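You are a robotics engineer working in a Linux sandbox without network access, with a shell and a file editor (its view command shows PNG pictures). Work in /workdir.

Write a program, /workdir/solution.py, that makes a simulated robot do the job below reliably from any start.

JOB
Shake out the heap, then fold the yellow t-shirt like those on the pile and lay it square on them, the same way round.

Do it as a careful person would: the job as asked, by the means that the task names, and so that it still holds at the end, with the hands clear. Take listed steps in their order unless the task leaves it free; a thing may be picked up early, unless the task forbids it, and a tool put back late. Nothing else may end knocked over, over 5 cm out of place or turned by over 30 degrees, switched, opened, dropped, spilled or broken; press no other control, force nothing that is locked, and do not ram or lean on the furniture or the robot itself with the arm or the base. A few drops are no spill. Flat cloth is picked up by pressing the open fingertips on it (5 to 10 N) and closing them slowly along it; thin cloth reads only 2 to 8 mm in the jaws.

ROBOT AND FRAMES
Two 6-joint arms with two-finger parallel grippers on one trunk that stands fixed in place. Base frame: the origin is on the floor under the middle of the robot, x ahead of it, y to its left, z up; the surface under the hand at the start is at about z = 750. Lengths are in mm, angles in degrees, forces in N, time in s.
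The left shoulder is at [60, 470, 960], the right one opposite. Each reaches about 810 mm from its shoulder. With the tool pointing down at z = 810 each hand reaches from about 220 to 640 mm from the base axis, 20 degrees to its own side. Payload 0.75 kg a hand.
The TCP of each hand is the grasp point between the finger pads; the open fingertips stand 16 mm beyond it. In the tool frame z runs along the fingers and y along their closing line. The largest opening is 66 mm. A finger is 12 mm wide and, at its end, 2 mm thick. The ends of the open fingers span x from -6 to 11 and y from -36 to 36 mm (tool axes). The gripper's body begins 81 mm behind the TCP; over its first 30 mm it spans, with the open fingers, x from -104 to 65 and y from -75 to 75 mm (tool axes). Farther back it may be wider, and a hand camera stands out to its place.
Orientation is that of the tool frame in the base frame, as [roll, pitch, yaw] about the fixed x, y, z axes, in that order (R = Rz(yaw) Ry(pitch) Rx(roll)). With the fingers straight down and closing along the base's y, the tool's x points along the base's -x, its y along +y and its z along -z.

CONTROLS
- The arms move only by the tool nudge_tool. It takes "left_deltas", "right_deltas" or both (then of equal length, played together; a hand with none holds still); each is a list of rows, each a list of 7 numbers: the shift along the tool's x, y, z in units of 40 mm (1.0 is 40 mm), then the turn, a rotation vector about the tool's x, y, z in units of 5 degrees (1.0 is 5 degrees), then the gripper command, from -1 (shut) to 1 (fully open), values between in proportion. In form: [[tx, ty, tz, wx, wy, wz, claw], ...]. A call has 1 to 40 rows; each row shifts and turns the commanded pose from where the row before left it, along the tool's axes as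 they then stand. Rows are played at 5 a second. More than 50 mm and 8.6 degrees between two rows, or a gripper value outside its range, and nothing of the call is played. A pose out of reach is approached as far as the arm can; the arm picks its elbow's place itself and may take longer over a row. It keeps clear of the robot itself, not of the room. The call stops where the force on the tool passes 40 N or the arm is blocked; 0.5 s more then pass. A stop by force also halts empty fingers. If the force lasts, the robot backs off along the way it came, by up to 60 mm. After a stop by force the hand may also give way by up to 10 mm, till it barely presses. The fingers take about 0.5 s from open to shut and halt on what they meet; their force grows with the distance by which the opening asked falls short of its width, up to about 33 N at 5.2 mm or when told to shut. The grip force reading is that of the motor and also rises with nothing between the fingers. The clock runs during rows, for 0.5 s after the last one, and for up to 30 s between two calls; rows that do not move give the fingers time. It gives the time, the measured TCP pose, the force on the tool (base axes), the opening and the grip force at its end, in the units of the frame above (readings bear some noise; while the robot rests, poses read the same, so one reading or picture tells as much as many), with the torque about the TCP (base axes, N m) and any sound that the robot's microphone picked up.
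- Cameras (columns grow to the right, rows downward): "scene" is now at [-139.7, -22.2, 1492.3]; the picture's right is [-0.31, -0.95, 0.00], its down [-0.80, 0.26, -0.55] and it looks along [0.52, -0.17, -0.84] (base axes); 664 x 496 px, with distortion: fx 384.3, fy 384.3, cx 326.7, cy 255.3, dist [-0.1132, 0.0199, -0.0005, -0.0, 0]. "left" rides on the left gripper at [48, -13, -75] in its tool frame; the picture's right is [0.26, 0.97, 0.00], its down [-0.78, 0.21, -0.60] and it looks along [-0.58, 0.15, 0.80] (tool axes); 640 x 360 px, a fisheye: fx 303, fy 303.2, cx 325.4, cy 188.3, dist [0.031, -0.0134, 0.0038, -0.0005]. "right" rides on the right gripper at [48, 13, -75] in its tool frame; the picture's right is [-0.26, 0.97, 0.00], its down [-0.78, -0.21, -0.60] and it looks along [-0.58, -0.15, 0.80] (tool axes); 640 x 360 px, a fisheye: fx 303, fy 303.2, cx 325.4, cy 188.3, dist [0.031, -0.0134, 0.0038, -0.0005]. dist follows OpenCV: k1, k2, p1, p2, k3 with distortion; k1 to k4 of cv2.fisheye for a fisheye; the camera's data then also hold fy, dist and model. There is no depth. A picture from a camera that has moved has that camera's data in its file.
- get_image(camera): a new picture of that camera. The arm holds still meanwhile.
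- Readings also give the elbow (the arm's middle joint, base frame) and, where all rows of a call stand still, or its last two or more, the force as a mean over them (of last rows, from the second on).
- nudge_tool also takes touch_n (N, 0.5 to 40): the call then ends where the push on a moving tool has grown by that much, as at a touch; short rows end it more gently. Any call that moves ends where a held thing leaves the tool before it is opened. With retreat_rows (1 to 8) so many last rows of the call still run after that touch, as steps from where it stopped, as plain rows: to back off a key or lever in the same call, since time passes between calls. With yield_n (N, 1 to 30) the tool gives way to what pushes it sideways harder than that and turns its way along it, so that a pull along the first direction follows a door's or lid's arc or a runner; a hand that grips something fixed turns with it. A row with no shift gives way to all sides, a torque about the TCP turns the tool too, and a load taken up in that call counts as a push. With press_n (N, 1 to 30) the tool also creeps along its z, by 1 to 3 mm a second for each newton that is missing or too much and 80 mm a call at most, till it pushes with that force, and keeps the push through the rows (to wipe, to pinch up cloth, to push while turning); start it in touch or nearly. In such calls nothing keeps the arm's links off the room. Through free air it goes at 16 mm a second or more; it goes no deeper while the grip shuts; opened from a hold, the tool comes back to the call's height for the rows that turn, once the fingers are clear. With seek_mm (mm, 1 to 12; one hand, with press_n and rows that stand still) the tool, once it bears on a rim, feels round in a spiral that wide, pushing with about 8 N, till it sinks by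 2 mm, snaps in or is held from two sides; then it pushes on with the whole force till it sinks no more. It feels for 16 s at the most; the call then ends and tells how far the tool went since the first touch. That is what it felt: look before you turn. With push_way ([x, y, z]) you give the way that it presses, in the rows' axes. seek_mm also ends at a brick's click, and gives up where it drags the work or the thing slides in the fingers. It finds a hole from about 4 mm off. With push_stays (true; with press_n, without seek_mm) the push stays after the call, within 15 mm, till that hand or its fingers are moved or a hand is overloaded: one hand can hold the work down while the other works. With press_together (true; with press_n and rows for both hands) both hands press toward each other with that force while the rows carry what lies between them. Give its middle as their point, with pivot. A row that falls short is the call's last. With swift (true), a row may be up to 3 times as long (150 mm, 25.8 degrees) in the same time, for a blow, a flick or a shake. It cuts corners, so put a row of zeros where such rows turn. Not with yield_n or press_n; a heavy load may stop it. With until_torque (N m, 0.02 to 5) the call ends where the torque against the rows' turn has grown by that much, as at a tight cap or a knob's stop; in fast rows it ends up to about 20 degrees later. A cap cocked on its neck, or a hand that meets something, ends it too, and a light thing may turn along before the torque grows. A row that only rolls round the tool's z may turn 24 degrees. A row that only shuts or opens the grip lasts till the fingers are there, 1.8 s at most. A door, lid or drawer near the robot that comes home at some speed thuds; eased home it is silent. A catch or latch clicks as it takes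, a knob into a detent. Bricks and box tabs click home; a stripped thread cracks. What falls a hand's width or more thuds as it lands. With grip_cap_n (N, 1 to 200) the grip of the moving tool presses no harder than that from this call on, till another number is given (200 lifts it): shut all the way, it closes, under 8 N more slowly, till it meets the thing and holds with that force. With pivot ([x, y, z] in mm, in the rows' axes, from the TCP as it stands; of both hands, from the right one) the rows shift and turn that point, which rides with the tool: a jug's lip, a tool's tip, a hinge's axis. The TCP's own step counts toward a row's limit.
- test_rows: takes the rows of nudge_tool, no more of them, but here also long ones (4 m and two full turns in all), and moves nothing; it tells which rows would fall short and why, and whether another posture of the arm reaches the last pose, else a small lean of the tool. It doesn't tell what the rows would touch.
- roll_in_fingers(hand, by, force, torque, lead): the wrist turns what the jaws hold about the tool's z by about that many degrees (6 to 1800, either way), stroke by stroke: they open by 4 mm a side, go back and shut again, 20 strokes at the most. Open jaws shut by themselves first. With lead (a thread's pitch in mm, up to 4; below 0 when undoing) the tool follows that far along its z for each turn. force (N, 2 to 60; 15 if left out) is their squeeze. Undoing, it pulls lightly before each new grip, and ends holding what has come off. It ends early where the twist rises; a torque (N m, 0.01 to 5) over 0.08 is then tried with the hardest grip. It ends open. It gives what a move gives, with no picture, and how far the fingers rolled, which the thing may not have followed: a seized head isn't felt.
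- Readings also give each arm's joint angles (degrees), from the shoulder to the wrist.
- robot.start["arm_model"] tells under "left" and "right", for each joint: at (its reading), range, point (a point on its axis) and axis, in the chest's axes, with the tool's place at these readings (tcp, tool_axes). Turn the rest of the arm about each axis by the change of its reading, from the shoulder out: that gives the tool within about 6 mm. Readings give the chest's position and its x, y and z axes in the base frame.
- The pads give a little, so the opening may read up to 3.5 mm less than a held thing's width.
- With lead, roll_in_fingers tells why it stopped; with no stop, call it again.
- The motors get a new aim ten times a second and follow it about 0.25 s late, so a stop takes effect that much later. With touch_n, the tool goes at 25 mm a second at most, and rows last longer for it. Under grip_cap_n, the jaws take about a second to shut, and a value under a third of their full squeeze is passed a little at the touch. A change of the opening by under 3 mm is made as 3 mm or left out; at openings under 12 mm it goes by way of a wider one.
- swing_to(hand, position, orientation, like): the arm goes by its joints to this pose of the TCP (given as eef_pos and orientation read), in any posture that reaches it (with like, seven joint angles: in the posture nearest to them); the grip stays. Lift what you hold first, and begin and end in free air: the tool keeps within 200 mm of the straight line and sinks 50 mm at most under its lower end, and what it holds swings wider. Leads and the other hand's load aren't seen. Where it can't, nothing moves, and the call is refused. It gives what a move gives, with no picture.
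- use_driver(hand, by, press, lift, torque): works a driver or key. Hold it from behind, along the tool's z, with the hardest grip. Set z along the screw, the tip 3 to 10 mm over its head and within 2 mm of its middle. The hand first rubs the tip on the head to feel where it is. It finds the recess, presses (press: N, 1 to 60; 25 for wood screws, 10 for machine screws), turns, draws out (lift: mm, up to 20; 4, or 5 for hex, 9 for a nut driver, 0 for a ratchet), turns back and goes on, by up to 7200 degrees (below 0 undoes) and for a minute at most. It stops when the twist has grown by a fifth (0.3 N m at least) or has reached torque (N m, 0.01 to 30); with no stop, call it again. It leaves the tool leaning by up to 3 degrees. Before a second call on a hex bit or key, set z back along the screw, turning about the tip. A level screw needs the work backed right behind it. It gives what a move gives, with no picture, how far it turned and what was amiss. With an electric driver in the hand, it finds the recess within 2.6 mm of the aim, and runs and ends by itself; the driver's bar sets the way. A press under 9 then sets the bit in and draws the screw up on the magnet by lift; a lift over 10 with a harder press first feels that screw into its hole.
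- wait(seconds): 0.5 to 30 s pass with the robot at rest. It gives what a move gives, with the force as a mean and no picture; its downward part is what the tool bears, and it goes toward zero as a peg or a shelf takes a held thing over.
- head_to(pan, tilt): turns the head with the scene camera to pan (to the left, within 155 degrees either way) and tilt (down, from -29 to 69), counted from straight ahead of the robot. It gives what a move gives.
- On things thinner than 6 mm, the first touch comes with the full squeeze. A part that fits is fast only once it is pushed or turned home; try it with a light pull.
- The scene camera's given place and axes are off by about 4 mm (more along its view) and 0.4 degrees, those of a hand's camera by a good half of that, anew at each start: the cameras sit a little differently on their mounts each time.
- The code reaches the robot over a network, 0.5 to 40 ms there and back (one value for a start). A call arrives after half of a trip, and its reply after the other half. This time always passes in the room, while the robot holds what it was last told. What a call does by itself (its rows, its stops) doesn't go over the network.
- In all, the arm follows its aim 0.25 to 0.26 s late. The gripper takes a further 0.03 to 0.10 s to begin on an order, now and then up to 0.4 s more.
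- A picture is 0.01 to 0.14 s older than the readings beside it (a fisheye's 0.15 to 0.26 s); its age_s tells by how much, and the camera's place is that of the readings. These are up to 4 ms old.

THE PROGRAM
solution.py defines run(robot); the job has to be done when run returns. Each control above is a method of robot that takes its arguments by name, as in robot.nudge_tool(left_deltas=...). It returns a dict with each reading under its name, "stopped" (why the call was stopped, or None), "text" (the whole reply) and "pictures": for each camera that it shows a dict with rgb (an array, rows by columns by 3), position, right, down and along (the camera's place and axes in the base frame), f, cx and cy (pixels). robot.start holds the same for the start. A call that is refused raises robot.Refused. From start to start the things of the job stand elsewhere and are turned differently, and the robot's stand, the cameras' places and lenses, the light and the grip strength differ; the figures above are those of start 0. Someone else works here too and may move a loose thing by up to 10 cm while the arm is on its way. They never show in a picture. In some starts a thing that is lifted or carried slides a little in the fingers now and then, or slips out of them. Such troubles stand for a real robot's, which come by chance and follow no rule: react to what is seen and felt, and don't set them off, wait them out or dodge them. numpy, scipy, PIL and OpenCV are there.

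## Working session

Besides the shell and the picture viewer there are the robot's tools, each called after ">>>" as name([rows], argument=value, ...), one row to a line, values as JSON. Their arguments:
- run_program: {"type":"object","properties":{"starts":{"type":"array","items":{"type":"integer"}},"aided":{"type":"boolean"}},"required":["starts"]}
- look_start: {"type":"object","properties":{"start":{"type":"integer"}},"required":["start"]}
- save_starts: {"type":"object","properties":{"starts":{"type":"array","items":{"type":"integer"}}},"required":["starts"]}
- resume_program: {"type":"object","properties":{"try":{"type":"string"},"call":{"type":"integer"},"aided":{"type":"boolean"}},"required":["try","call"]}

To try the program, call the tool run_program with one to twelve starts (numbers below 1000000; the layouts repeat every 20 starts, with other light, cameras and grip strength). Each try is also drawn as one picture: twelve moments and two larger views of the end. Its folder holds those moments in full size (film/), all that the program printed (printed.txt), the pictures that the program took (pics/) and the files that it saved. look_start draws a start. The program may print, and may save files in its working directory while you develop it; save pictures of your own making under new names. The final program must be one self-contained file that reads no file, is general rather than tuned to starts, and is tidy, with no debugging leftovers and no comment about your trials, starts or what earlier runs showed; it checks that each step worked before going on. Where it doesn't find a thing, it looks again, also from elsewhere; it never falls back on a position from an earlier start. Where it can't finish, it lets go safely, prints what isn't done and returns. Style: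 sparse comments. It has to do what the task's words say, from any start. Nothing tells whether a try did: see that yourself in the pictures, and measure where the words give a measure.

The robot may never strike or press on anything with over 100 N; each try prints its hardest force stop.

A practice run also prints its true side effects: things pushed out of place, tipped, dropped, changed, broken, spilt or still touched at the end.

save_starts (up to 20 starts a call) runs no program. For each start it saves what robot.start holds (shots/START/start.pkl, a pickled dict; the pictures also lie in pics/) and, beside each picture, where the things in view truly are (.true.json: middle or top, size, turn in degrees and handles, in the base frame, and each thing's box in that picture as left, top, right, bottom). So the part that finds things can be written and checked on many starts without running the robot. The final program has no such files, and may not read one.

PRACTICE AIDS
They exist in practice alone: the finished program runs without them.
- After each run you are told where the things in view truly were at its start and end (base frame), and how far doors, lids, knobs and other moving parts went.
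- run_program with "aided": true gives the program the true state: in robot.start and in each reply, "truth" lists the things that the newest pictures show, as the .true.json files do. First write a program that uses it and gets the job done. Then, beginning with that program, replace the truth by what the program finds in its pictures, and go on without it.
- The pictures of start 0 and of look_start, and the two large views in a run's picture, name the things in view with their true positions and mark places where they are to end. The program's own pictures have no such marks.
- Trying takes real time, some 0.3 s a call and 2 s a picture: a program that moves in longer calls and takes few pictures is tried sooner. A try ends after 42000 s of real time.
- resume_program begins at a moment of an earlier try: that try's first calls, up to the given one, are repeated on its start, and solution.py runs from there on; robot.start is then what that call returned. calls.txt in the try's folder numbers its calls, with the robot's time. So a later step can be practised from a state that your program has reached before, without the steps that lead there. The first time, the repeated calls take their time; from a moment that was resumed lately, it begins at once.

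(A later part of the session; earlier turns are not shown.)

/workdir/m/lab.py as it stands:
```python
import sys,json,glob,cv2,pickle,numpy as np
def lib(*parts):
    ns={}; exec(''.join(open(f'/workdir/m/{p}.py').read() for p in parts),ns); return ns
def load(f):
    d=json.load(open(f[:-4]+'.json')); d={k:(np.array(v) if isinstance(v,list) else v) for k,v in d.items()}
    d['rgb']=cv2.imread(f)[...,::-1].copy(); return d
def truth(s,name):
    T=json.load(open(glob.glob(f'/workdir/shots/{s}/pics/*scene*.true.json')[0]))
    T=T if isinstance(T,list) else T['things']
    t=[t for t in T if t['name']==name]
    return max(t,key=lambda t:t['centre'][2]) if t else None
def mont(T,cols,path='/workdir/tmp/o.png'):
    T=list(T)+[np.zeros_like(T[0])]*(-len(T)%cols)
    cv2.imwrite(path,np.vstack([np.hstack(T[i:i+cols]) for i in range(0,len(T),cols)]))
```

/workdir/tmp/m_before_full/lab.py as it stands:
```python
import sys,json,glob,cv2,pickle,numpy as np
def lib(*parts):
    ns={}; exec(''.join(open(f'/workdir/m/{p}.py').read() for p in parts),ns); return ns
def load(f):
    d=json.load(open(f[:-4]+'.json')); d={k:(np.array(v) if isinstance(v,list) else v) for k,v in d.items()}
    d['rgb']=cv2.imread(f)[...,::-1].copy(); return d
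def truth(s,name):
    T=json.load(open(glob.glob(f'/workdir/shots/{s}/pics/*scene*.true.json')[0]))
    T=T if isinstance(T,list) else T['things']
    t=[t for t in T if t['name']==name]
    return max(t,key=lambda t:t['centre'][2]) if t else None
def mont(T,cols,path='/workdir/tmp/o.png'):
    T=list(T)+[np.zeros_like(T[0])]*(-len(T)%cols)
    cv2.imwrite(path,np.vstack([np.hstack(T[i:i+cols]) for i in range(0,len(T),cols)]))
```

```bash
cd /workdir; cat m/b_vis.py m/b2_board.py m/c_push.py
```

```text
# ---------------------------------------------------------------- seeing

RES = 2.0
XS, YS = np.arange(1000, 150, -RES), np.arange(800, -800, -RES)


def project(pic, points):
    d = np.asarray(points, float) - pic['position']
    x, y, z = d @ pic['right'], d @ pic['down'], d @ pic['along']
    k = np.asarray(pic['dist'], float)
    if pic.get('model') == 'fisheye':
        r = np.hypot(x, y) + 1e-9
        t = np.arctan2(r, z)
        s = t * (1 + k[0] * t**2 + k[1] * t**4 + k[2] * t**6 + k[3] * t**8) / r
        u, v = x * s, y * s
    else:
        x, y = x / np.maximum(z, 1e-3), y / np.maximum(z, 1e-3)
        r2 = x * x + y * y
        s = 1 + k[0] * r2 + k[1] * r2**2 + k[4] * r2**3
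        u = x * s + 2 * k[2] * x * y + k[3] * (r2 + 2 * x * x)
        v = y * s + k[2] * (r2 + 2 * y * y) + 2 * k[3] * x * y
    return np.stack([pic['f'] * u + pic['cx'], pic.get('fy', pic['f']) * v + pic['cy']], -1)


def sample(pic, xy, z):
    uv = project(pic, np.dstack([xy, np.broadcast_to(z, xy.shape[:2])])).astype(np.float32)
    return cv2.remap(np.ascontiguousarray(pic['rgb']), uv[..., 0], uv[..., 1], cv2.INTER_LINEAR).astype(np.float32)


def to_xy(px):
    px = np.asarray(px, float)
    return np.stack([XS[0] - RES * px[..., 1], YS[0] - RES * px[..., 0]], -1)


def to_px(xy):
    xy = np.asarray(xy, float)
    return np.stack([(YS[0] - xy[..., 1]) / RES, (XS[0] - xy[..., 0]) / RES], -1)


GRID = np.dstack(np.meshgrid(XS, YS, indexing='ij'))


def top_view(pic, z):
    """The picture laid out on the level z, in units of the table's colour."""
    im = sample(pic, GRID, z)
    (c0, r0), (c1, r1) = to_px([[750, 350], [250, -350]]).astype(int)
    table = im[r0:r1:3, c0:c1:3].reshape(-1, 3)
    return im / np.median(table[table[:, 2] >= np.percentile(table[:, 2], 60)], 0)


def table_mask(pic):
    light = cv2.morphologyEx((top_view(pic, TABLE)[..., 0] > .6).astype(np.uint8), cv2.MORPH_OPEN, np.ones((9, 9)))
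    top = max(cv2.findContours(light, cv2.RETR_EXTERNAL, cv2.CHAIN_APPROX_SIMPLE)[0], key=cv2.contourArea)
    return cv2.fillConvexPoly(0 * light, cv2.convexHull(top), 1)


def yellow(im):
    r, g, b = im[..., 0] + 1e-3, im[..., 1], im[..., 2]
    m = (b < 0.68 * r) & (g > 0.70 * r) & (r > 0.2)
    return cv2.morphologyEx(m.astype(np.uint8), cv2.MORPH_OPEN, np.ones((3, 3), np.uint8))


def corners(pose, hu, hv):
    e, n = axes(pose[2])
    return np.array([pose[:2] + su * hu * e + sv * hv * n for su, sv in ((1, 1), (-1, 1), (-1, -1), (1, -1))])


def shirt_mask(pic, pile, z):
    m = yellow(top_view(pic, z))
    cam = np.asarray(pic['position'])
    hidden = [cam[:2] + (corners(pile, hu, hv) - cam[:2]) * (cam[2] - z) / (cam[2] - top)
              for top, hu, hv in ((750, 134, 124), (810, 124, 104))]
    cv2.fillConvexPoly(m, cv2.convexHull(to_px(np.vstack(hidden)).astype(np.int32)), 0)
    count, labels, stats, middles = cv2.connectedComponentsWithStats(m)
    near = [i for i in range(1, count)
            if abs(to_xy(middles[i])[1]) < 500 and to_xy(middles[i])[0] < 850 and stats[i, 4] > 1500]
    return ndi.binary_fill_holes(labels == max(near, key=lambda i: stats[i, 4], default=-1)).astype(np.uint8)


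def outline(mask):
    c = max(cv2.findContours(mask, cv2.RETR_EXTERNAL, cv2.CHAIN_APPROX_NONE)[0], key=len)[:, 0]
    return to_xy(ndi.gaussian_filter1d(c.astype(float), 1.5, axis=0, mode='wrap'))


def edge_points(scene, mask, thick, eye):
    """The cloth's silhouette as another camera at eye would see it, with outward normals."""
    C = outline(mask)[::3]
    t = np.roll(C, -2, 0) - np.roll(C, 2, 0)
    N = np.stack([t[:, 1], -t[:, 0]], -1) / (np.linalg.norm(t, axis=1, keepdims=True) + 1e-9)
    N *= np.sign(((C - C.mean(0)) * N).sum())

    def height(cam):
        away = C - cam[:2]
        return TABLE + 2 + (thick - 2) * np.clip(.3 + (N * away).sum(1) / np.linalg.norm(away, axis=1), 0, 1)
    cam = np.asarray(scene['position'])
    C = cam[:2] + (C - cam[:2]) * ((cam[2] - height(cam)) / (cam[2] - TABLE - thick / 2))[:, None]
    shown = C[:, 0] > 228
    return np.column_stack([C, height(np.asarray(eye))])[shown], np.column_stack([N, 0 * N[:, 0]])[shown]


def cloth_or_ground(pic, spread=1.):
    """1 where a hand's camera shows cloth, -1 where it shows the table, 0 on the fingers."""
    im = cv2.GaussianBlur(pic['rgb'], (0, 0), 1).astype(np.float32) + 1e-3
    light = im[..., 0] / np.percentile(im[..., 0], 85)
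    pale, warm = im[..., 2] / im[..., 0], (im[..., 1] > .66 * im[..., 0]) & (light > 0.15)
    cloth = warm & (pale < min(.6, np.median(np.r_[pale[warm & (pale < .6)], .6]) + spread))
    above_fingers = np.arange(len(im))[:, None] < 95
    return cloth.astype(np.float32) - (~cloth & ((light > 0.35) | above_fingers & (light > 0.05)))


def find_tip(pic, guess, way, z):
    """The cloth's outermost point along way near guess, in a hand's picture, or None."""
    d = np.dstack(np.meshgrid(*[np.arange(-45., 46)] * 2))
    cloth = ndi.binary_opening(sample(dict(pic, rgb=cloth_or_ground(pic, .16)), guess + d, z) > .5, np.ones((7, 7)))
    edge = d[cloth & ~ndi.binary_erosion(cloth) & (np.linalg.norm(d, axis=-1) < 32)]
    if len(edge) < 15:
        return None
    merit = edge @ way - (edge ** 2).sum(1) / 60
    return guess + edge[merit > merit.max() - 1.5].mean(0)


def hand_offset(pic, tip, P, N):
    """How far the fingertips truly are from where they are read: fits the hand camera's pose to the cloth's edge."""
    side = cloth_or_ground(pic)
    x, prior = np.zeros(6), np.array([7, 7, 3, 3, 3, 3.])

    def seen(y, Q):
        return project(pic, tip + (Q - tip - y[:3]) @ rot(y[3:], 1))
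    for reach in (44, 30, 20, 12, 8, 6):
        uv = seen(x, P)
        normal = (seen(x, P + np.cross([0, 0, 1], N)) - uv)[:, ::-1] * [1, -1]
        normal *= (np.sign((normal * (seen(x, P + N) - uv)).sum(1)) / (np.linalg.norm(normal, axis=1) + 1e-9))[:, None]
        line = (uv[:, None] + np.arange(-reach - 4, reach + 5)[:, None] * normal[:, None]).astype(np.float32)
        profile = cv2.remap(side, line[..., 0], line[..., 1], cv2.INTER_LINEAR)
        edge = ndi.correlate1d(profile, np.array([1, 1, 1, 1, 0, -1, -1, -1, -1]) / 8, axis=1)[:, 4:-4]
        k = np.argmax(edge - 0.2 * abs(np.arange(-reach, reach + 1)) / reach, 1)
        good = edge[np.arange(len(k)), k] > 0.7
        if good.sum() < 15:
            return np.zeros(6)
        target = (uv + (k - reach)[:, None] * normal)[good]
        sigma, soft = 750 / np.linalg.norm(P[good] - pic['position'], axis=1) + 0.5, max(1, reach / 8)

        def residual(y):
            r = ((seen(y, P[good]) - target) * normal[good]).sum(1) / sigma
            return np.r_[0.35 * np.sign(r) * soft * np.sqrt(np.log1p((r / soft) ** 2)), y / prior]
        x = least_squares(residual, x, max_nfev=8).x
    return x


def far_ends(C):
    """The two points of an outline that lie farthest apart, each with the way it points."""
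    apart = np.linalg.norm(C[:, None] - C, axis=-1)
    right, left = sorted(C[list(np.unravel_index(apart.argmax(), apart.shape))], key=lambda p: p[1])
    a = heading(left - right)
    near = C[np.linalg.norm(C - left, axis=1) < 50]
    return {'left': (near[(near @ dirv(a - 50)).argmax()], dirv(a - 50), -9 * dirv(a - 10)),
            'right': (right, -dirv(a), 9 * dirv(a))}


def third_corner(C):
    """The point that lies farthest from the line between the far ends, and the end that is farther from it."""
    ends = [p for p, _, _ in far_ends(C).values()]
    corner = C[abs(local(C, ends[0], heading(ends[1] - ends[0]))[1]).argmax()]
    both = sorted((corner, max(ends, key=lambda p: np.linalg.norm(p - corner))), key=lambda p: -p[1])
    ways = [dirv(heading(p - C[np.linalg.norm(C - p, axis=1) < 60].mean(0))) for p in both]
    return {h: (p, way, -12 * way) for h, p, way in zip(HANDS, both, ways)}


def find_hem(C, depth=120):
    """How well the outline shows a hem, a straight edge of the body's width with square corners, and its heading."""
    def cover(t, off, low, high):
        best, i = np.zeros(12), (t - low) / (high - low) * 12
        on = (i >= 0) & (i < 12)
        np.maximum.at(best, i[on].astype(int), np.exp(-(off[on] / 9) ** 2))
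        return best.mean()
    found = [(0, 0)]
    for a in range(-180, 180, 3):
        u, v = local(C, 0, a)
        top = np.percentile(u, 93)
        band = v[(u > top - depth) & (u < top - 25)]
        if len(band) < 20 or np.ptp(band) < 250:
            continue
        mid = (band.max() + band.min()) / 2
        left, right = np.median(band[band > mid]), np.median(band[band < mid])
        edge = u[(u > top - 30) & (v < left - 20) & (v > right + 20)]
        if 250 < left - right < 360 and len(edge) >= 20:
            hem = np.median(edge)
            sides = cover(u, v - left, hem - depth, hem - 15) * cover(u, v - right, hem - depth, hem - 15)
            found.append(((cover(v, u - hem, right + 15, left - 15) ** 2 * sides) ** .25, a))
    return max(found)


def hem_corners(C, a):
    u = C @ dirv(a)
    edge = C[u > np.percentile(u, 93) - 60]
    ways = sorted((dirv(a + 45), dirv(a - 45)), key=lambda way: -way[1])
    return {h: (edge[(edge @ way).argmax()], way, -13 * way) for h, way in zip(HANDS, ways)}


def strip_frame(C, a=0, depth=(30, 380)):
    """The middle of the hem and the heading from the collar to the hem, from the two side edges."""
    for _ in range(3):
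        e, n = axes(a)
        u, v = C @ e, C @ n
        hem = np.percentile(u, 95)
        band = (u < hem - depth[0]) & (u > max(hem - depth[1], u.min() + 50))
        mid = (v[band].max() + v[band].min()) / 2
        sides = [np.polyfit(u[on] - hem, v[on], 1) for on in (band & (v > mid), band & (v < mid))]
        origin = hem * e + (sides[0][1] + sides[1][1]) / 2 * n
        a += np.degrees(np.arctan((sides[0][0] + sides[1][0]) / 2))
    return origin, a


def packet_frame(C, a):
    a += wrap(cv2.minAreaRect(C.astype(np.float32))[2] - a, 90)
    e, n = axes(a)
    return np.percentile(C @ e, [8, 92]).mean() * e + np.percentile(C @ n, [10, 90]).mean() * n, a


def local(C, origin, a):
    e, n = axes(a)
    return (C - origin) @ e, (C - origin) @ n


def half_width(u, v, at):
    return np.percentile(v[(abs(u - at) < 10) & (v > 0)], 80)



BOARD = np.array([130., 120.])


def lookup(im, xy):
    px = to_px(xy)
    return ndi.map_coordinates(im, [px[..., 1], px[..., 0]], order=1)


def ring(inset, count=24):
    t, (hu, hv) = np.linspace(-1, 1, count), BOARD - inset
    return np.concatenate([np.column_stack(np.broadcast_arrays(u * hu, v * hv))
                           for u, v in ((t, 1), (t, -1), (1, t), (-1, t))])


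def placed(poses, points):
    return poses[..., None, :2] + turned(points, poses[..., None, 2])


def around(pose, shifts, turns):
    return pose + np.stack(np.meshgrid(shifts, shifts, turns), -1).reshape(-1, 3)


def find_board(pic, last=None):
    """Middle and collar heading of the pile's board, a slate face in a light rim, or None."""
    im = top_view(pic, TABLE + 12)
    r, g, b = im[..., 0], im[..., 1], im[..., 2]
    slate = (r > .2) & (r < .6) & (b > .93 * r) & (g > np.where(r > .3, .97, 1.04) * r) & (abs(g - b) < .1 * g)
    cloth = ndi.binary_fill_holes(yellow(im)).astype(np.float32)
    band = cv2.blur((slate & (GRID[..., 0] > 215)) * cv2.dilate(cloth, np.ones((31, 31), np.uint8)), (5, 5))
    bare = cv2.blur((b > .6) * (1 - cloth), (5, 5))
    seeds = GRID[::5, ::5][((cv2.blur(cloth, (90, 90)) > .4) & (cv2.blur(band, (130, 130)) > .012))[::5, ::5]]
    poses = np.array([(*p, a) for p in seeds for a in range(0, 90, 6)]).reshape(-1, 3)
    score = (lookup(band - bare, placed(poses, ring(15, 12))) - lookup(band, placed(poses, ring(-5, 12)))).mean(-1)
    top = top_view(pic, PILE_TOP - 6)
    while len(poses) and score.max() > 0:
        pose = poses[score.argmax()].copy()
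        score[np.linalg.norm(poses[:, :2] - pose[:2], axis=1) < 60] = 0
        motif = GRID[(top[..., 2] > .8 * top[..., 0]) & (np.linalg.norm(GRID - pose[:2], axis=-1) < 85)]
        if last is None and len(motif) < 200:
            continue
        collar = heading(pose[:2] - motif.mean(0)) if last is None else last[2]
        pose[2] = wrap(collar + wrap(pose[2] - collar, 90))
        for step in (3, 1):
            near = around(pose, step * np.arange(-5., 6), step * np.arange(-2, 2.1, .5))
            face = placed(near, ring(10))
            rise = (lookup(r, placed(near, ring(2.5))) - lookup(r, face)).clip(-.1, .35)
            rim = (lookup(band, face) * (rise + .1)).mean(-1)
            pose = near[rim.argmax()]
        if rim.max() > .08:
            return pose
    return None


# ---------------------------------------------------------------- sliding the board

RIM = np.array([(x, y) for x in (-1, -.5, 0, .5, 1) for y in (-1, -.5, 0, .5, 1) if max(abs(x), abs(y)) == 1]) * BOARD
FINGERS = np.array([(-24., -36), (-24, 0), (-24, 36)])
WAYS = [('right', 14), ('right', 0), ('right', 25), ('right', 38), ('left', 14), ('left', 38), ('left', 48)]


def compose(p, d):
    return np.concatenate([placed(p, d[..., None, :2])[..., 0, :], p[..., 2:] + d[..., 2:]], -1)


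def stroke_table():
    """Contact points with their edge's normal, and the board's motion every 10 mm, in the board's frame."""
    contacts, motions = [], []
    for edge in range(4):
        e, n = axes(90 * edge)
        for along in np.linspace(-80, 80, 11):
            a = np.degrees(-along / 20000) * 10 * np.arange(28)
            contacts.append([*(along * n - BOARD[edge % 2] * e), 90 * edge])
            motions.append(np.column_stack([np.cumsum([[0, 0], *turned(10 * e, (a[1:] + a[:-1]) / 2)], 0), a]))
    return np.array(contacts)[:, None], np.array(motions)


CONTACTS, MOTIONS = stroke_table()


def clearance(mask):
    d = ndi.distance_transform_edt(mask == 0) * RES if mask.any() else np.full(mask.shape, 999.)

    def at(xy):
        c = np.round(to_px(xy)).astype(int)
        return d[c[..., 1].clip(0, d.shape[0] - 1), c[..., 0].clip(0, d.shape[1] - 1)]
    return at


def can_push(h, K, pitch):
    w = K[..., :2] - turned(np.array([WRIST * np.sin(np.radians(pitch)), 0]), K[..., 2]) - SHOULDER[h][:2]
    z = TABLE + WRIST * np.cos(np.radians(pitch)) - SHOULDER[h][2]
    d = np.sqrt((w ** 2).sum(-1) + z * z)
    ahead = np.cos(np.radians(K[..., 2]))
    clear = K[..., 0] - (24 + 1.6 * pitch) * ahead > 226 + 30 * (1 - abs(ahead))
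    return clear & (d < 575) & (d > 200) & (np.arcsin(z / d) + np.arccos(np.minimum(d / 606, 1)) > .24)


def strokes_from(pose, off_cloth, on_table):
    """The board's and the hand's poses along every stroke, and which of WAYS can go that far (-1: none)."""
    Q = compose(pose, MOTIONS)
    K = compose(Q, CONTACTS)
    rim, fingers = placed(Q, RIM), placed(K[:, :1], FINGERS)
    ok = (off_cloth(fingers).min(-1) > 14) & (on_table(fingers).min(-1) > 6)
    for room, least in ((off_cloth(rim), 10), (on_table(rim), 20), (rim[..., 0], 200)):
        ok = ok & (room.min(-1) >= min(room[0, 0].min(), least))
    way = np.full(ok.shape, -1)
    for i, (h, pitch) in reversed(list(enumerate(WAYS))):
        way[np.logical_and.accumulate(ok & can_push(h, K, pitch), 1)] = i
    return Q, K, way


def plan_stroke(pose, cost, *room):
    """The next stroke toward a cheaper pose, looking two strokes ahead, or None."""
    Q, K, way = strokes_from(pose, *room)
    now = np.where(way >= 0, cost(Q), np.inf)
    now[:, 0] = np.inf
    value = now.copy()
    for i, j in np.argwhere(now[:, ::2] < np.inf) * [1, 2] if now.min() > 15 else []:
        Q2, _, way2 = strokes_from(Q[i, j], *room)
        value[i, j] = min(now[i, j], cost(Q2[way2 >= 0]).min(initial=np.inf) + 15 + .04 * now[i, j])
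    i, j = np.unravel_index(np.argmin(value), value.shape)
    return (K[i, :j + 1], *WAYS[way[i, j]]) if value[i, j] < cost(pose) - 6 else None


def stroke(arms, K, h, pitch):
    """Pushes the board's edge with both fingertips along the poses K."""
    flip = rot([0, 0, 1], 180 * (abs(wrap(K[0, 2] - radial(h, K[0]))) > 95))

    def at(k, back, z):
        pose = v3(k[:2] - back * dirv(k[2]), z), tool(k[2], pitch) @ flip, 66
        return {h: fit(h, *pose)} if z > 900 else {h: pose, 'step': 46 if z > 770 else 25}
    arms.move(at(K[0], 24, 930), at(K[0], 24, 790), {}, at(K[0], 24, 752),
              *[at(k, 5, 752) for k in [*K[:-1:2], K[-1]]], {})
    behind = -arms.lag(h)[:2] @ dirv(K[-1, 2])
    if behind > 4:
        arms.move(at(K[-1], 5 - min(behind, 20), 752))
    arms.move(at(K[-1], 24, 760), at(K[-1], 34, 930))
    arms.park()


def miss(Q, goal):
    return np.hypot(np.linalg.norm(Q[..., :2] - goal[:2], axis=-1), 1.5 * (Q[..., 2] - goal[2]))


def stretch_of_left(Q):
    """How far the left hand has to reach to lay the shirt on a board."""
    return distance('left', placed(Q, np.array([[140., 70], [-20, 70]]))).max(-1)


def awkwardness(Q):
    """How far a board is from where both hands can lay the shirt on it."""
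    return 1.5 * (np.maximum(stretch_of_left(Q) - 766, 0) + np.maximum(386 - Q[..., 0], 0)
                  + np.maximum(Q[..., 2] - 24, 0))
```

>>> run_program(starts=[2,4,6,7,8,11,12,13,14,16,17,18], aided=true)

```text
start 2: the program ran to its end; ended at 185 s after 144 calls; force stops 1, the hardest at 40 N; side effects: pile board was pushed out of place; picture: runs/029_start2/film.png
truly, at the start (base frame, mm): t-shirt middle [489.0, 43.0, 780.0], its own corners (two of the hem, then the upper outer ends) [[464.0, 37.0, 762.0], [485.0, 25.0, 751.0], [540.0, -51.0, 751.0], [473.0, 146.0, 766.0]], the middle of its top edge [543.0, 57.0, 752.0], 22% lying open; folded t-shirt middle [426.0, -332.0, 793.0], turned -120.0 degrees; folded t-shirt middle [426.0, -328.0, 772.0], turned -122.0 degrees; shirt board middle [427.0, -331.0, 756.0], turned -121.0 degrees
truly, at the end (base frame, mm): t-shirt middle [367.0, -219.0, 819.0], its own corners (two of the hem, then the upper outer ends) [[450.0, -185.0, 808.0], [423.0, -285.0, 810.0], [376.0, -296.0, 828.0], [388.0, -154.0, 827.0]], the middle of its top edge [489.0, -230.0, 805.0], 27% lying open; folded t-shirt middle [379.0, -217.0, 793.0], turned -93.0 degrees; folded t-shirt middle [380.0, -219.0, 772.0], turned -94.0 degrees; shirt board middle [379.0, -216.0, 756.0], turned -93.0 degrees

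start 4: the program ran to its end; ended at 176 s after 133 calls; force stops 0; side effects: none; picture: runs/029_start4/film.png
truly, at the start (base frame, mm): t-shirt middle [422.0, 59.0, 780.0], its own corners (two of the hem, then the upper outer ends) [[399.0, 47.0, 762.0], [423.0, 40.0, 751.0], [493.0, -21.0, 751.0], [383.0, 155.0, 766.0]], the middle of its top edge [471.0, 85.0, 752.0], 22% lying open; folded t-shirt middle [456.0, -353.0, 793.0], turned -64.0 degrees; folded t-shirt middle [456.0, -356.0, 772.0], turned -65.0 degrees; shirt board middle [455.0, -352.0, 756.0], turned -65.0 degrees
truly, at the end (base frame, mm): t-shirt middle [429.0, -384.0, 820.0], its own corners (two of the hem, then the upper outer ends) [[513.0, -311.0, 821.0], [503.0, -385.0, 806.0], [496.0, -436.0, 791.0], [394.0, -267.0, 779.0]], the middle of its top edge [544.0, -336.0, 805.0], 28% lying open; folded t-shirt middle [432.0, -358.0, 793.0], turned -57.0 degrees; folded t-shirt middle [460.0, -363.0, 772.0], turned -66.0 degrees; shirt board middle [458.0, -360.0, 756.0], turned -65.0 degrees

start 6: the program ran to its end; ended at 197 s after 144 calls; force stops 1, the hardest at 49 N; side effects: pile board was pushed out of place; picture: runs/029_start6/film.png
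truly, at the start (base frame, mm): t-shirt middle [400.0, 83.0, 780.0], its own corners (two of the hem, then the upper outer ends) [[378.0, 69.0, 762.0], [402.0, 65.0, 751.0], [479.0, 12.0, 751.0], [351.0, 175.0, 766.0]], the middle of its top edge [445.0, 114.0, 752.0], 22% lying open; folded t-shirt middle [496.0, -312.0, 793.0], turned -116.0 degrees; folded t-shirt middle [496.0, -307.0, 772.0], turned -117.0 degrees; shirt board middle [497.0, -311.0, 756.0], turned -117.0 degrees
truly, at the end (base frame, mm): t-shirt middle [379.0, -268.0, 818.0], its own corners (two of the hem, then the upper outer ends) [[467.0, -224.0, 807.0], [440.0, -328.0, 810.0], [435.0, -362.0, 819.0], [424.0, -203.0, 829.0]], the middle of its top edge [499.0, -246.0, 805.0], 27% lying open; folded t-shirt middle [404.0, -277.0, 793.0], turned -95.0 degrees; folded t-shirt middle [405.0, -280.0, 772.0], turned -96.0 degrees; shirt board middle [404.0, -276.0, 756.0], turned -95.0 degrees

start 7: the program ran to its end; ended at 119 s after 93 calls; force stops 1, the hardest at 61 N; side effects: none; picture: runs/029_start7/film.png
truly, at the start (base frame, mm): t-shirt middle [362.0, -95.0, 780.0], its own corners (two of the hem, then the upper outer ends) [[336.0, -97.0, 762.0], [355.0, -112.0, 751.0], [397.0, -195.0, 751.0], [362.0, 9.0, 766.0]], the middle of its top edge [417.0, -89.0, 752.0], 22% lying open; folded t-shirt middle [371.0, -383.0, 793.0], turned -73.0 degrees; folded t-shirt middle [373.0, -379.0, 772.0], turned -74.0 degrees; shirt board middle [371.0, -382.0, 756.0], turned -74.0 degrees
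truly, at the end (base frame, mm): t-shirt middle [436.0, 23.0, 766.0], its own corners (two of the hem, then the upper outer ends) [[358.0, 25.0, 769.0], [392.0, -26.0, 771.0], [415.0, -56.0, 765.0], [423.0, 77.0, 759.0]], the middle of its top edge [321.0, 32.0, 752.0], 25% lying open; folded t-shirt middle [371.0, -383.0, 793.0], turned -73.0 degrees; folded t-shirt middle [373.0, -379.0, 772.0], turned -74.0 degrees; shirt board middle [371.0, -382.0, 756.0], turned -74.0 degrees

start 8: the program ran to its end; ended at 185 s after 144 calls; force stops 1, the hardest at 55 N; side effects: pile board was pushed out of place; picture: runs/029_start8/film.png
truly, at the start (base frame, mm): t-shirt middle [401.0, -93.0, 780.0], its own corners (two of the hem, then the upper outer ends) [[374.0, -93.0, 762.0], [392.0, -110.0, 751.0], [423.0, -196.0, 751.0], [413.0, 10.0, 766.0]], the middle of its top edge [455.0, -95.0, 752.0], 22% lying open; folded t-shirt middle [468.0, -339.0, 793.0], turned -93.0 degrees; folded t-shirt middle [469.0, -340.0, 772.0], turned -94.0 degrees; shirt board middle [467.0, -337.0, 756.0], turned -93.0 degrees
truly, at the end (base frame, mm): t-shirt middle [376.0, -357.0, 818.0], its own corners (two of the hem, then the upper outer ends) [[456.0, -316.0, 808.0], [447.0, -420.0, 809.0], [428.0, -429.0, 816.0], [393.0, -295.0, 821.0]], the middle of its top edge [502.0, -345.0, 805.0], 26% lying open; folded t-shirt middle [410.0, -354.0, 793.0], turned -91.0 degrees; folded t-shirt middle [408.0, -347.0, 772.0], turned -88.0 degrees; shirt board middle [403.0, -348.0, 756.0], turned -88.0 degrees

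start 11: the program ran to its end; ended at 163 s after 132 calls; force stops 0; side effects: none; picture: runs/029_start11/film.png
truly, at the start (base frame, mm): t-shirt middle [330.0, 48.0, 780.0], its own corners (two of the hem, then the upper outer ends) [[306.0, 37.0, 762.0], [329.0, 30.0, 751.0], [395.0, -36.0, 751.0], [296.0, 146.0, 766.0]], the middle of its top edge [380.0, 71.0, 752.0], 22% lying open; folded t-shirt middle [424.0, -392.0, 793.0], turned -80.0 degrees; folded t-shirt middle [427.0, -385.0, 772.0], turned -81.0 degrees; shirt board middle [423.0, -391.0, 756.0], turned -80.0 degrees
truly, at the end (base frame, mm): t-shirt middle [393.0, -383.0, 820.0], its own corners (two of the hem, then the upper outer ends) [[442.0, -335.0, 813.0], [464.0, -407.0, 814.0], [472.0, -459.0, 811.0], [382.0, -298.0, 825.0]], the middle of its top edge [514.0, -349.0, 805.0], 27% lying open; folded t-shirt middle [423.0, -386.0, 793.0], turned -82.0 degrees; folded t-shirt middle [426.0, -379.0, 772.0], turned -83.0 degrees; shirt board middle [422.0, -385.0, 756.0], turned -82.0 degrees

start 12: the program ran to its end; ended at 152 s after 121 calls; force stops 0; side effects: none; picture: runs/029_start12/film.png
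truly, at the start (base frame, mm): t-shirt middle [497.0, 61.0, 780.0], its own corners (two of the hem, then the upper outer ends) [[472.0, 55.0, 762.0], [493.0, 43.0, 751.0], [548.0, -33.0, 751.0], [481.0, 164.0, 766.0]], the middle of its top edge [551.0, 75.0, 752.0], 22% lying open; folded t-shirt middle [419.0, -235.0, 793.0], turned -62.0 degrees; folded t-shirt middle [419.0, -237.0, 772.0], turned -63.0 degrees; shirt board middle [418.0, -234.0, 756.0], turned -63.0 degrees
truly, at the end (base frame, mm): t-shirt middle [407.0, -256.0, 821.0], its own corners (two of the hem, then the upper outer ends) [[462.0, -198.0, 809.0], [480.0, -287.0, 809.0], [443.0, -296.0, 822.0], [436.0, -190.0, 818.0]], the middle of its top edge [530.0, -221.0, 804.0], 26% lying open; folded t-shirt middle [417.0, -249.0, 793.0], turned -70.0 degrees; folded t-shirt middle [426.0, -245.0, 772.0], turned -73.0 degrees; shirt board middle [424.0, -248.0, 756.0], turned -73.0 degrees

start 13: the program ran to its end; ended at 179 s after 135 calls; force stops 0; side effects: none; picture: runs/029_start13/film.png
truly, at the start (base frame, mm): t-shirt middle [505.0, 41.0, 780.0], its own corners (two of the hem, then the upper outer ends) [[479.0, 39.0, 762.0], [498.0, 24.0, 751.0], [541.0, -59.0, 751.0], [504.0, 145.0, 766.0]], the middle of its top edge [560.0, 47.0, 752.0], 22% lying open; folded t-shirt middle [471.0, -340.0, 793.0], turned -66.0 degrees; folded t-shirt middle [472.0, -341.0, 772.0], turned -68.0 degrees; shirt board middle [470.0, -339.0, 756.0], turned -67.0 degrees
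truly, at the end (base frame, mm): t-shirt middle [450.0, -352.0, 821.0], its own corners (two of the hem, then the upper outer ends) [[481.0, -278.0, 809.0], [518.0, -369.0, 806.0], [527.0, -401.0, 815.0], [418.0, -306.0, 825.0]], the middle of its top edge [555.0, -282.0, 805.0], 27% lying open; folded t-shirt middle [474.0, -341.0, 793.0], turned -66.0 degrees; folded t-shirt middle [475.0, -341.0, 772.0], turned -68.0 degrees; shirt board middle [473.0, -339.0, 756.0], turned -67.0 degrees

start 14: the program ran to its end; ended at 116 s after 93 calls; force stops 1, the hardest at 48 N; side effects: none; picture: runs/029_start14/film.png
truly, at the start (base frame, mm): t-shirt middle [444.0, -133.0, 780.0], its own corners (two of the hem, then the upper outer ends) [[420.0, -144.0, 762.0], [443.0, -152.0, 751.0], [511.0, -215.0, 751.0], [408.0, -36.0, 766.0]], the middle of its top edge [493.0, -109.0, 752.0], 22% lying open; folded t-shirt middle [383.0, -439.0, 793.0], turned -80.0 degrees; folded t-shirt middle [386.0, -432.0, 772.0], turned -81.0 degrees; shirt board middle [382.0, -438.0, 756.0], turned -80.0 degrees
truly, at the end (base frame, mm): t-shirt middle [405.0, -17.0, 766.0], its own corners (two of the hem, then the upper outer ends) [[341.0, 15.0, 765.0], [360.0, -45.0, 766.0], [384.0, -85.0, 765.0], [396.0, 87.0, 751.0]], the middle of its top edge [294.0, -17.0, 752.0], 28% lying open; folded t-shirt middle [384.0, -434.0, 793.0], turned -80.0 degrees; folded t-shirt middle [387.0, -427.0, 772.0], turned -82.0 degrees; shirt board middle [384.0, -432.0, 756.0], turned -81.0 degrees

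start 16: the program ran to its end; ended at 166 s after 135 calls; force stops 1, the hardest at 54 N; side effects: pile board was pushed out of place; picture: runs/029_start16/film.png
truly, at the start (base frame, mm): t-shirt middle [374.0, 48.0, 780.0], its own corners (two of the hem, then the upper outer ends) [[351.0, 34.0, 762.0], [375.0, 29.0, 751.0], [449.0, -28.0, 751.0], [330.0, 142.0, 766.0]], the middle of its top edge [421.0, 76.0, 752.0], 22% lying open; folded t-shirt middle [493.0, -350.0, 793.0], turned -104.0 degrees; folded t-shirt middle [494.0, -352.0, 772.0], turned -105.0 degrees; shirt board middle [493.0, -348.0, 756.0], turned -104.0 degrees
truly, at the end (base frame, mm): t-shirt middle [381.0, -341.0, 820.0], its own corners (two of the hem, then the upper outer ends) [[451.0, -283.0, 807.0], [460.0, -368.0, 810.0], [443.0, -419.0, 831.0], [366.0, -279.0, 829.0]], the middle of its top edge [496.0, -297.0, 805.0], 26% lying open; folded t-shirt middle [406.0, -350.0, 793.0], turned -81.0 degrees; folded t-shirt middle [409.0, -343.0, 772.0], turned -82.0 degrees; shirt board middle [405.0, -347.0, 756.0], turned -81.0 degrees

start 17: the program ran to its end; ended at 158 s after 128 calls; force stops 0; side effects: none; picture: runs/029_start17/film.png
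truly, at the start (base frame, mm): t-shirt middle [382.0, 61.0, 780.0], its own corners (two of the hem, then the upper outer ends) [[360.0, 46.0, 762.0], [384.0, 42.0, 751.0], [462.0, -10.0, 751.0], [331.0, 151.0, 766.0]], the middle of its top edge [427.0, 92.0, 752.0], 22% lying open; folded t-shirt middle [408.0, -328.0, 793.0], turned -86.0 degrees; folded t-shirt middle [412.0, -325.0, 772.0], turned -88.0 degrees; shirt board middle [407.0, -327.0, 756.0], turned -87.0 degrees
truly, at the end (base frame, mm): t-shirt middle [382.0, -312.0, 821.0], its own corners (two of the hem, then the upper outer ends) [[442.0, -282.0, 807.0], [436.0, -366.0, 810.0], [448.0, -377.0, 808.0], [393.0, -246.0, 828.0]], the middle of its top edge [497.0, -274.0, 805.0], 26% lying open; folded t-shirt middle [411.0, -325.0, 793.0], turned -89.0 degrees; folded t-shirt middle [413.0, -323.0, 772.0], turned -90.0 degrees; shirt board middle [411.0, -323.0, 756.0], turned -90.0 degrees

start 18: the program ran to its end; ended at 212 s after 153 calls; force stops 0; side effects: none; picture: runs/029_start18/film.png
truly, at the start (base frame, mm): t-shirt middle [423.0, 74.0, 780.0], its own corners (two of the hem, then the upper outer ends) [[398.0, 69.0, 762.0], [419.0, 57.0, 751.0], [472.0, -20.0, 751.0], [410.0, 177.0, 766.0]], the middle of its top edge [477.0, 87.0, 752.0], 22% lying open; folded t-shirt middle [503.0, -331.0, 793.0], turned -106.0 degrees; folded t-shirt middle [503.0, -332.0, 772.0], turned -107.0 degrees; shirt board middle [503.0, -329.0, 756.0], turned -107.0 degrees
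truly, at the end (base frame, mm): t-shirt middle [491.0, -321.0, 820.0], its own corners (two of the hem, then the upper outer ends) [[550.0, -311.0, 808.0], [523.0, -352.0, 815.0], [536.0, -368.0, 808.0], [568.0, -246.0, 842.0]], the middle of its top edge [624.0, -336.0, 806.0], 26% lying open; folded t-shirt middle [523.0, -318.0, 793.0], turned -85.0 degrees; folded t-shirt middle [526.0, -314.0, 772.0], turned -86.0 degrees; shirt board middle [522.0, -317.0, 756.0], turned -85.0 degrees
```

```bash
cd /workdir; cat m/res.py; python3 m/res.py 029; for s in 2 4 6 7 8 11 12 13 14 16 17 18; do echo "== $s"; grep -E "RETRY|Trying|Not done|SHORT|stop [^N]|^strip|^top|^packet|^hem" runs/029_start$s/log.txt | cut -c1-220; done
```

```text
"""python3 m/res.py RUN : top views of the end state on the pile"""
import sys,re; sys.path.insert(0,'/workdir/m')
from lab import *
n=lib('a_base','b_vis','b2_board'); T=[]
def top(pic,z,c,a,half=(150,130),k=1.2,box=(114.5,94.5)):
    e,nn=n['axes'](a); U,V=np.meshgrid(np.arange(half[0],-half[0],-1/k),np.arange(half[1],-half[1],-1/k),indexing='ij')
    im=n['sample'](pic,np.array(c)+U[...,None]*e+V[...,None]*nn,z)[...,::-1].astype(np.uint8).copy()
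    for d,col in ((0,(0,0,255)),(25,(255,0,0))):
        cv2.rectangle(im,(int(k*(half[1]-box[1]-d)),int(k*(half[0]-box[0]-d))),(int(k*(half[1]+box[1]+d)),int(k*(half[0]+box[0]+d))),col,1)
    return im
for d in sorted(sum([glob.glob(f'/workdir/runs/{r}_start*') for r in sys.argv[1:]],[]),key=lambda d:(d.split('/')[-1][:3],int(d.split('start')[-1]))):
    L=open(d+'/log.txt').read()
    if 'inspect' not in L: continue
    S=sorted(glob.glob(d+'/pics/*scene.png')); R=sorted(glob.glob(d+'/pics/*right.png'))
    b=np.array(re.findall(r'^board \[(.*?)\]',L,re.M)[-1].split(),float)
    im=top(load(S[-1]),815,b[:2],b[2]); cv2.putText(im,d.split('/')[-1],(5,15),0,.5,(255,0,0),2)
    raw=[cv2.resize(cv2.imread(f)[:300,100:560],(276,180)) for f in R[-2:]]
    T.append(np.hstack([im,np.vstack(raw)]))
mont(T,3)
== 2
hem 0 0 area 27.3
hem 97.5 -12 area 97.7
hem 96.8 3 area 136.1
   RETRY ['left']
strip [653.6  -6. ] -2.4 [64, 69, 75, 75, 81, 76, 81, 88, 83, 89]
top -357.6 length 230.0
top -357.6 length 215.8
packet [405.1  -3.3] -5.3 top -116.8 end 110.3 [86, 86, 87, 86, 87, 87, 84, 86]
#119 nudge_tool pinch<take<turn_onto_pile dt 63 13:29 clock 151.4 stop stopped in row 4 (right hand): the held thing left the tool; the commanded pose is now the measured one
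#135 nudge_tool stroke<slide_board<push_back dt 15 13:35 clock 176.8 stop stopped in row 22 (right hand): the force on the tool passed its limit at 40 N (the readings are from after the stop); the commanded pose is now t
Not done: stopped in row 22 (right hand): the force on the tool passed its limit at 40 N (the readings are from after the stop); the commanded pose is now the measured one
    raise Trouble(stop or 'a move fell short')
== 4
hem 0 0 area 24.7
hem 97.0 3 area 89.9
hem 96.6 0 area 134.9
strip [641.5   3.1] -1.4 [70, 60, 72, 72, 64, 78, 103, 103, 89, 91]
top -354.5 length 219.8
packet [402.5  29.5] 2.3 top -118.6 end 112.0 [95, 107, 117, 108, 113, 118, 82, 101]
   RETRY ['left']
== 6
hem 0 0 area 26.8
hem 94.2 -6 area 94.9
hem 94.7 0 area 132.9
SHORT right 6 [630.   26.3 773. ]
strip [654.3  32.3] 4.6 [75, 73, 80, 79, 82, 84, 83, 87, 86, 84]
top -366.7 length 229.8
top -366.7 length 217.5
packet [401.8   6.9] 6.1 top -118.4 end 110.4 [90, 80, 92, 86, 90, 94, 91, 93]
#113 nudge_tool pinch<take<turn_onto_pile dt 66 13:24 clock 145.1 stop stopped in row 4 (right hand): the held thing left the tool; the commanded pose is now the measured one
#135 nudge_tool stroke<slide_board<push_back dt 2 13:34 clock 188.6 stop stopped in row 4 (right hand): the force on the tool passed its limit at 49 N (the readings are from after the stop); the commanded pose is now the
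Not done: stopped in row 4 (right hand): the force on the tool passed its limit at 49 N (the readings are from after the stop); the commanded pose is now the measured one
    raise Trouble(stop or 'a move fell short')
== 7
hem 0 0 area 26.3
hem 96.9 -12 area 89.4
hem 97.6 3 area 134.8
strip [647.8  31. ] 3.5 [72, 71, 77, 75, 75, 76, 79, 84, 70, 74]
top -343.5 length 223.2
#89 nudge_tool stroke<slide_board<bring_near dt 9 13:24 clock 114.8 stop stopped in row 15 (right hand): the force on the tool passed its limit at 61 N (the readings are from after the stop); the commanded pose is now th
Not done: stopped in row 15 (right hand): the force on the tool passed its limit at 61 N (the readings are from after the stop); the commanded pose is now the measured one
    raise Trouble(stop or 'a move fell short')
== 8
hem 0 0 area 27.1
hem 95.9 0 area 87.9
hem 98.4 -3 area 138.8
strip [651.4   0.9] 0.7 [70, 71, 75, 75, 78, 78, 85, 91, 88, 84]
top -349.1 length 223.9
packet [420.7  -9.8] 0.8 top -120.9 end 112.0 [89, 81, 86, 85, 89, 91, 83, 85]
#114 nudge_tool pinch<take<turn_onto_pile dt 70 13:24 clock 143.0 stop stopped in row 4 (right hand): the held thing left the tool; the commanded pose is now the measured one
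#135 nudge_tool stroke<slide_board<push_back dt 35 13:32 clock 177.2 stop stopped in row 16 (right hand): the force on the tool passed its limit at 55 N (the readings are from after the stop); the commanded pose is now t
Not done: stopped in row 16 (right hand): the force on the tool passed its limit at 55 N (the readings are from after the stop); the commanded pose is now the measured one
    raise Trouble(stop or 'a move fell short')
== 11
hem 0 0 area 26.7
hem 95.6 0 area 92.4
hem 98.0 0 area 137.9
strip [640.1  15.8] -1.0 [71, 70, 80, 80, 85, 86, 99, 98, 96, 90]
top -348.3 length 230.3
top -348.3 length 214.7
packet [399.8  27.4] 0.0 top -117.3 end 112.2 [95, 91, 91, 89, 97, 103, 87, 91]
#105 nudge_tool pinch<take<turn_onto_pile dt 76 13:26 clock 129.4 stop stopped in row 4 (right hand): the held thing left the tool; the commanded pose is now the measured one
== 12
hem 0 0 area 27.4
hem 98.2 6 area 93.6
hem 96.8 0 area 135.0
strip [650.7 -30. ] -4.9 [71, 79, 81, 79, 82, 79, 79, 80, 78, 82]
top -365.5 length 224.1
top -365.5 length 218.5
packet [398.1 -11.5] 0.0 top -121.4 end 112.6 [86, 83, 89, 89, 88, 87, 84, 88]
== 13
hem 0 0 area 27.6
hem 93.6 -6 area 92.0
hem 97.0 3 area 132.6
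   RETRY ['left']
strip [673.4   2.8] 1.2 [66, 62, 70, 72, 79, 78, 84, 93, 87, 81]
top -369.9 length 230.2
top -369.9 length 212.4
packet [408.9  -7. ] 2.1 top -118.2 end 114.2 [84, 86, 87, 84, 87, 97, 87, 87]
#106 nudge_tool pinch<take<turn_onto_pile dt 58 13:27 clock 133.2 stop stopped in row 4 (right hand): the held thing left the tool; the commanded pose is now the measured one
== 14
hem 0 0 area 25.7
hem 97.2 3 area 93.1
hem 97.6 0 area 126.4
strip [651.9 -12. ] -0.6 [76, 72, 81, 79, 82, 88, 101, 89, 93, 89]
top -365.5 length 225.8
top -365.5 length 217.6
#89 nudge_tool stroke<slide_board<bring_near dt 8 13:24 clock 112.1 stop stopped in row 14 (right hand): the force on the tool passed its limit at 48 N (the readings are from after the stop); the commanded pose is now th
Not done: stopped in row 14 (right hand): the force on the tool passed its limit at 48 N (the readings are from after the stop); the commanded pose is now the measured one
    raise Trouble(stop or 'a move fell short')
== 16
hem 0 0 area 23.9
hem 94.9 -9 area 93.3
hem 98.8 0 area 134.4
strip [647.7   9.6] 2.3 [74, 72, 77, 77, 79, 79, 89, 89, 82, 80]
top -370.8 length 226.0
top -370.8 length 216.4
packet [386.3 -11.2] -1.5 top -115.4 end 111.1 [84, 79, 91, 82, 88, 86, 83, 87]
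#126 nudge_tool stroke<slide_board<push_back dt 29 13:32 clock 158.6 stop stopped in row 17 (right hand): the force on the tool passed its limit at 54 N (the readings are from after the stop); the commanded pose is now t
Not done: stopped in row 17 (right hand): the force on the tool passed its limit at 54 N (the readings are from after the stop); the commanded pose is now the measured one
    raise Trouble(stop or 'a move fell short')
== 17
hem 0 0 area 23.9
hem 95.1 0 area 91.6
hem 98.1 0 area 136.4
strip [653.6   3.9] 1.3 [73, 75, 79, 79, 81, 81, 81, 81, 87, 85]
top -352.2 length 233.1
top -352.2 length 216.7
packet [412.3  -0.6] 6.1 top -119.2 end 113.0 [88, 84, 87, 83, 88, 89, 86, 89]
== 18
hem 0 0 area 28.0
hem 95.1 0 area 94.6
hem 99.3 -3 area 137.9
SHORT right 6 [632.7  21.  773. ]
strip [658.9  25.8] 1.1 [62, 57, 71, 66, 68, 77, 88, 78, 87, 84]
SHORT right 3 [634.3 -13.1 742. ]
top -357.0 length 235.6
top -357.0 length 211.9
packet [402.5  28.8] 4.7 top -122.1 end 118.6 [90, 87, 99, 83, 82, 89, 77, 76]
#116 nudge_tool pinch<take<turn_onto_pile dt 72 13:26 clock 155.1 stop stopped in row 4 (left hand): the held thing left the tool; the commanded pose is now the measured one
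```

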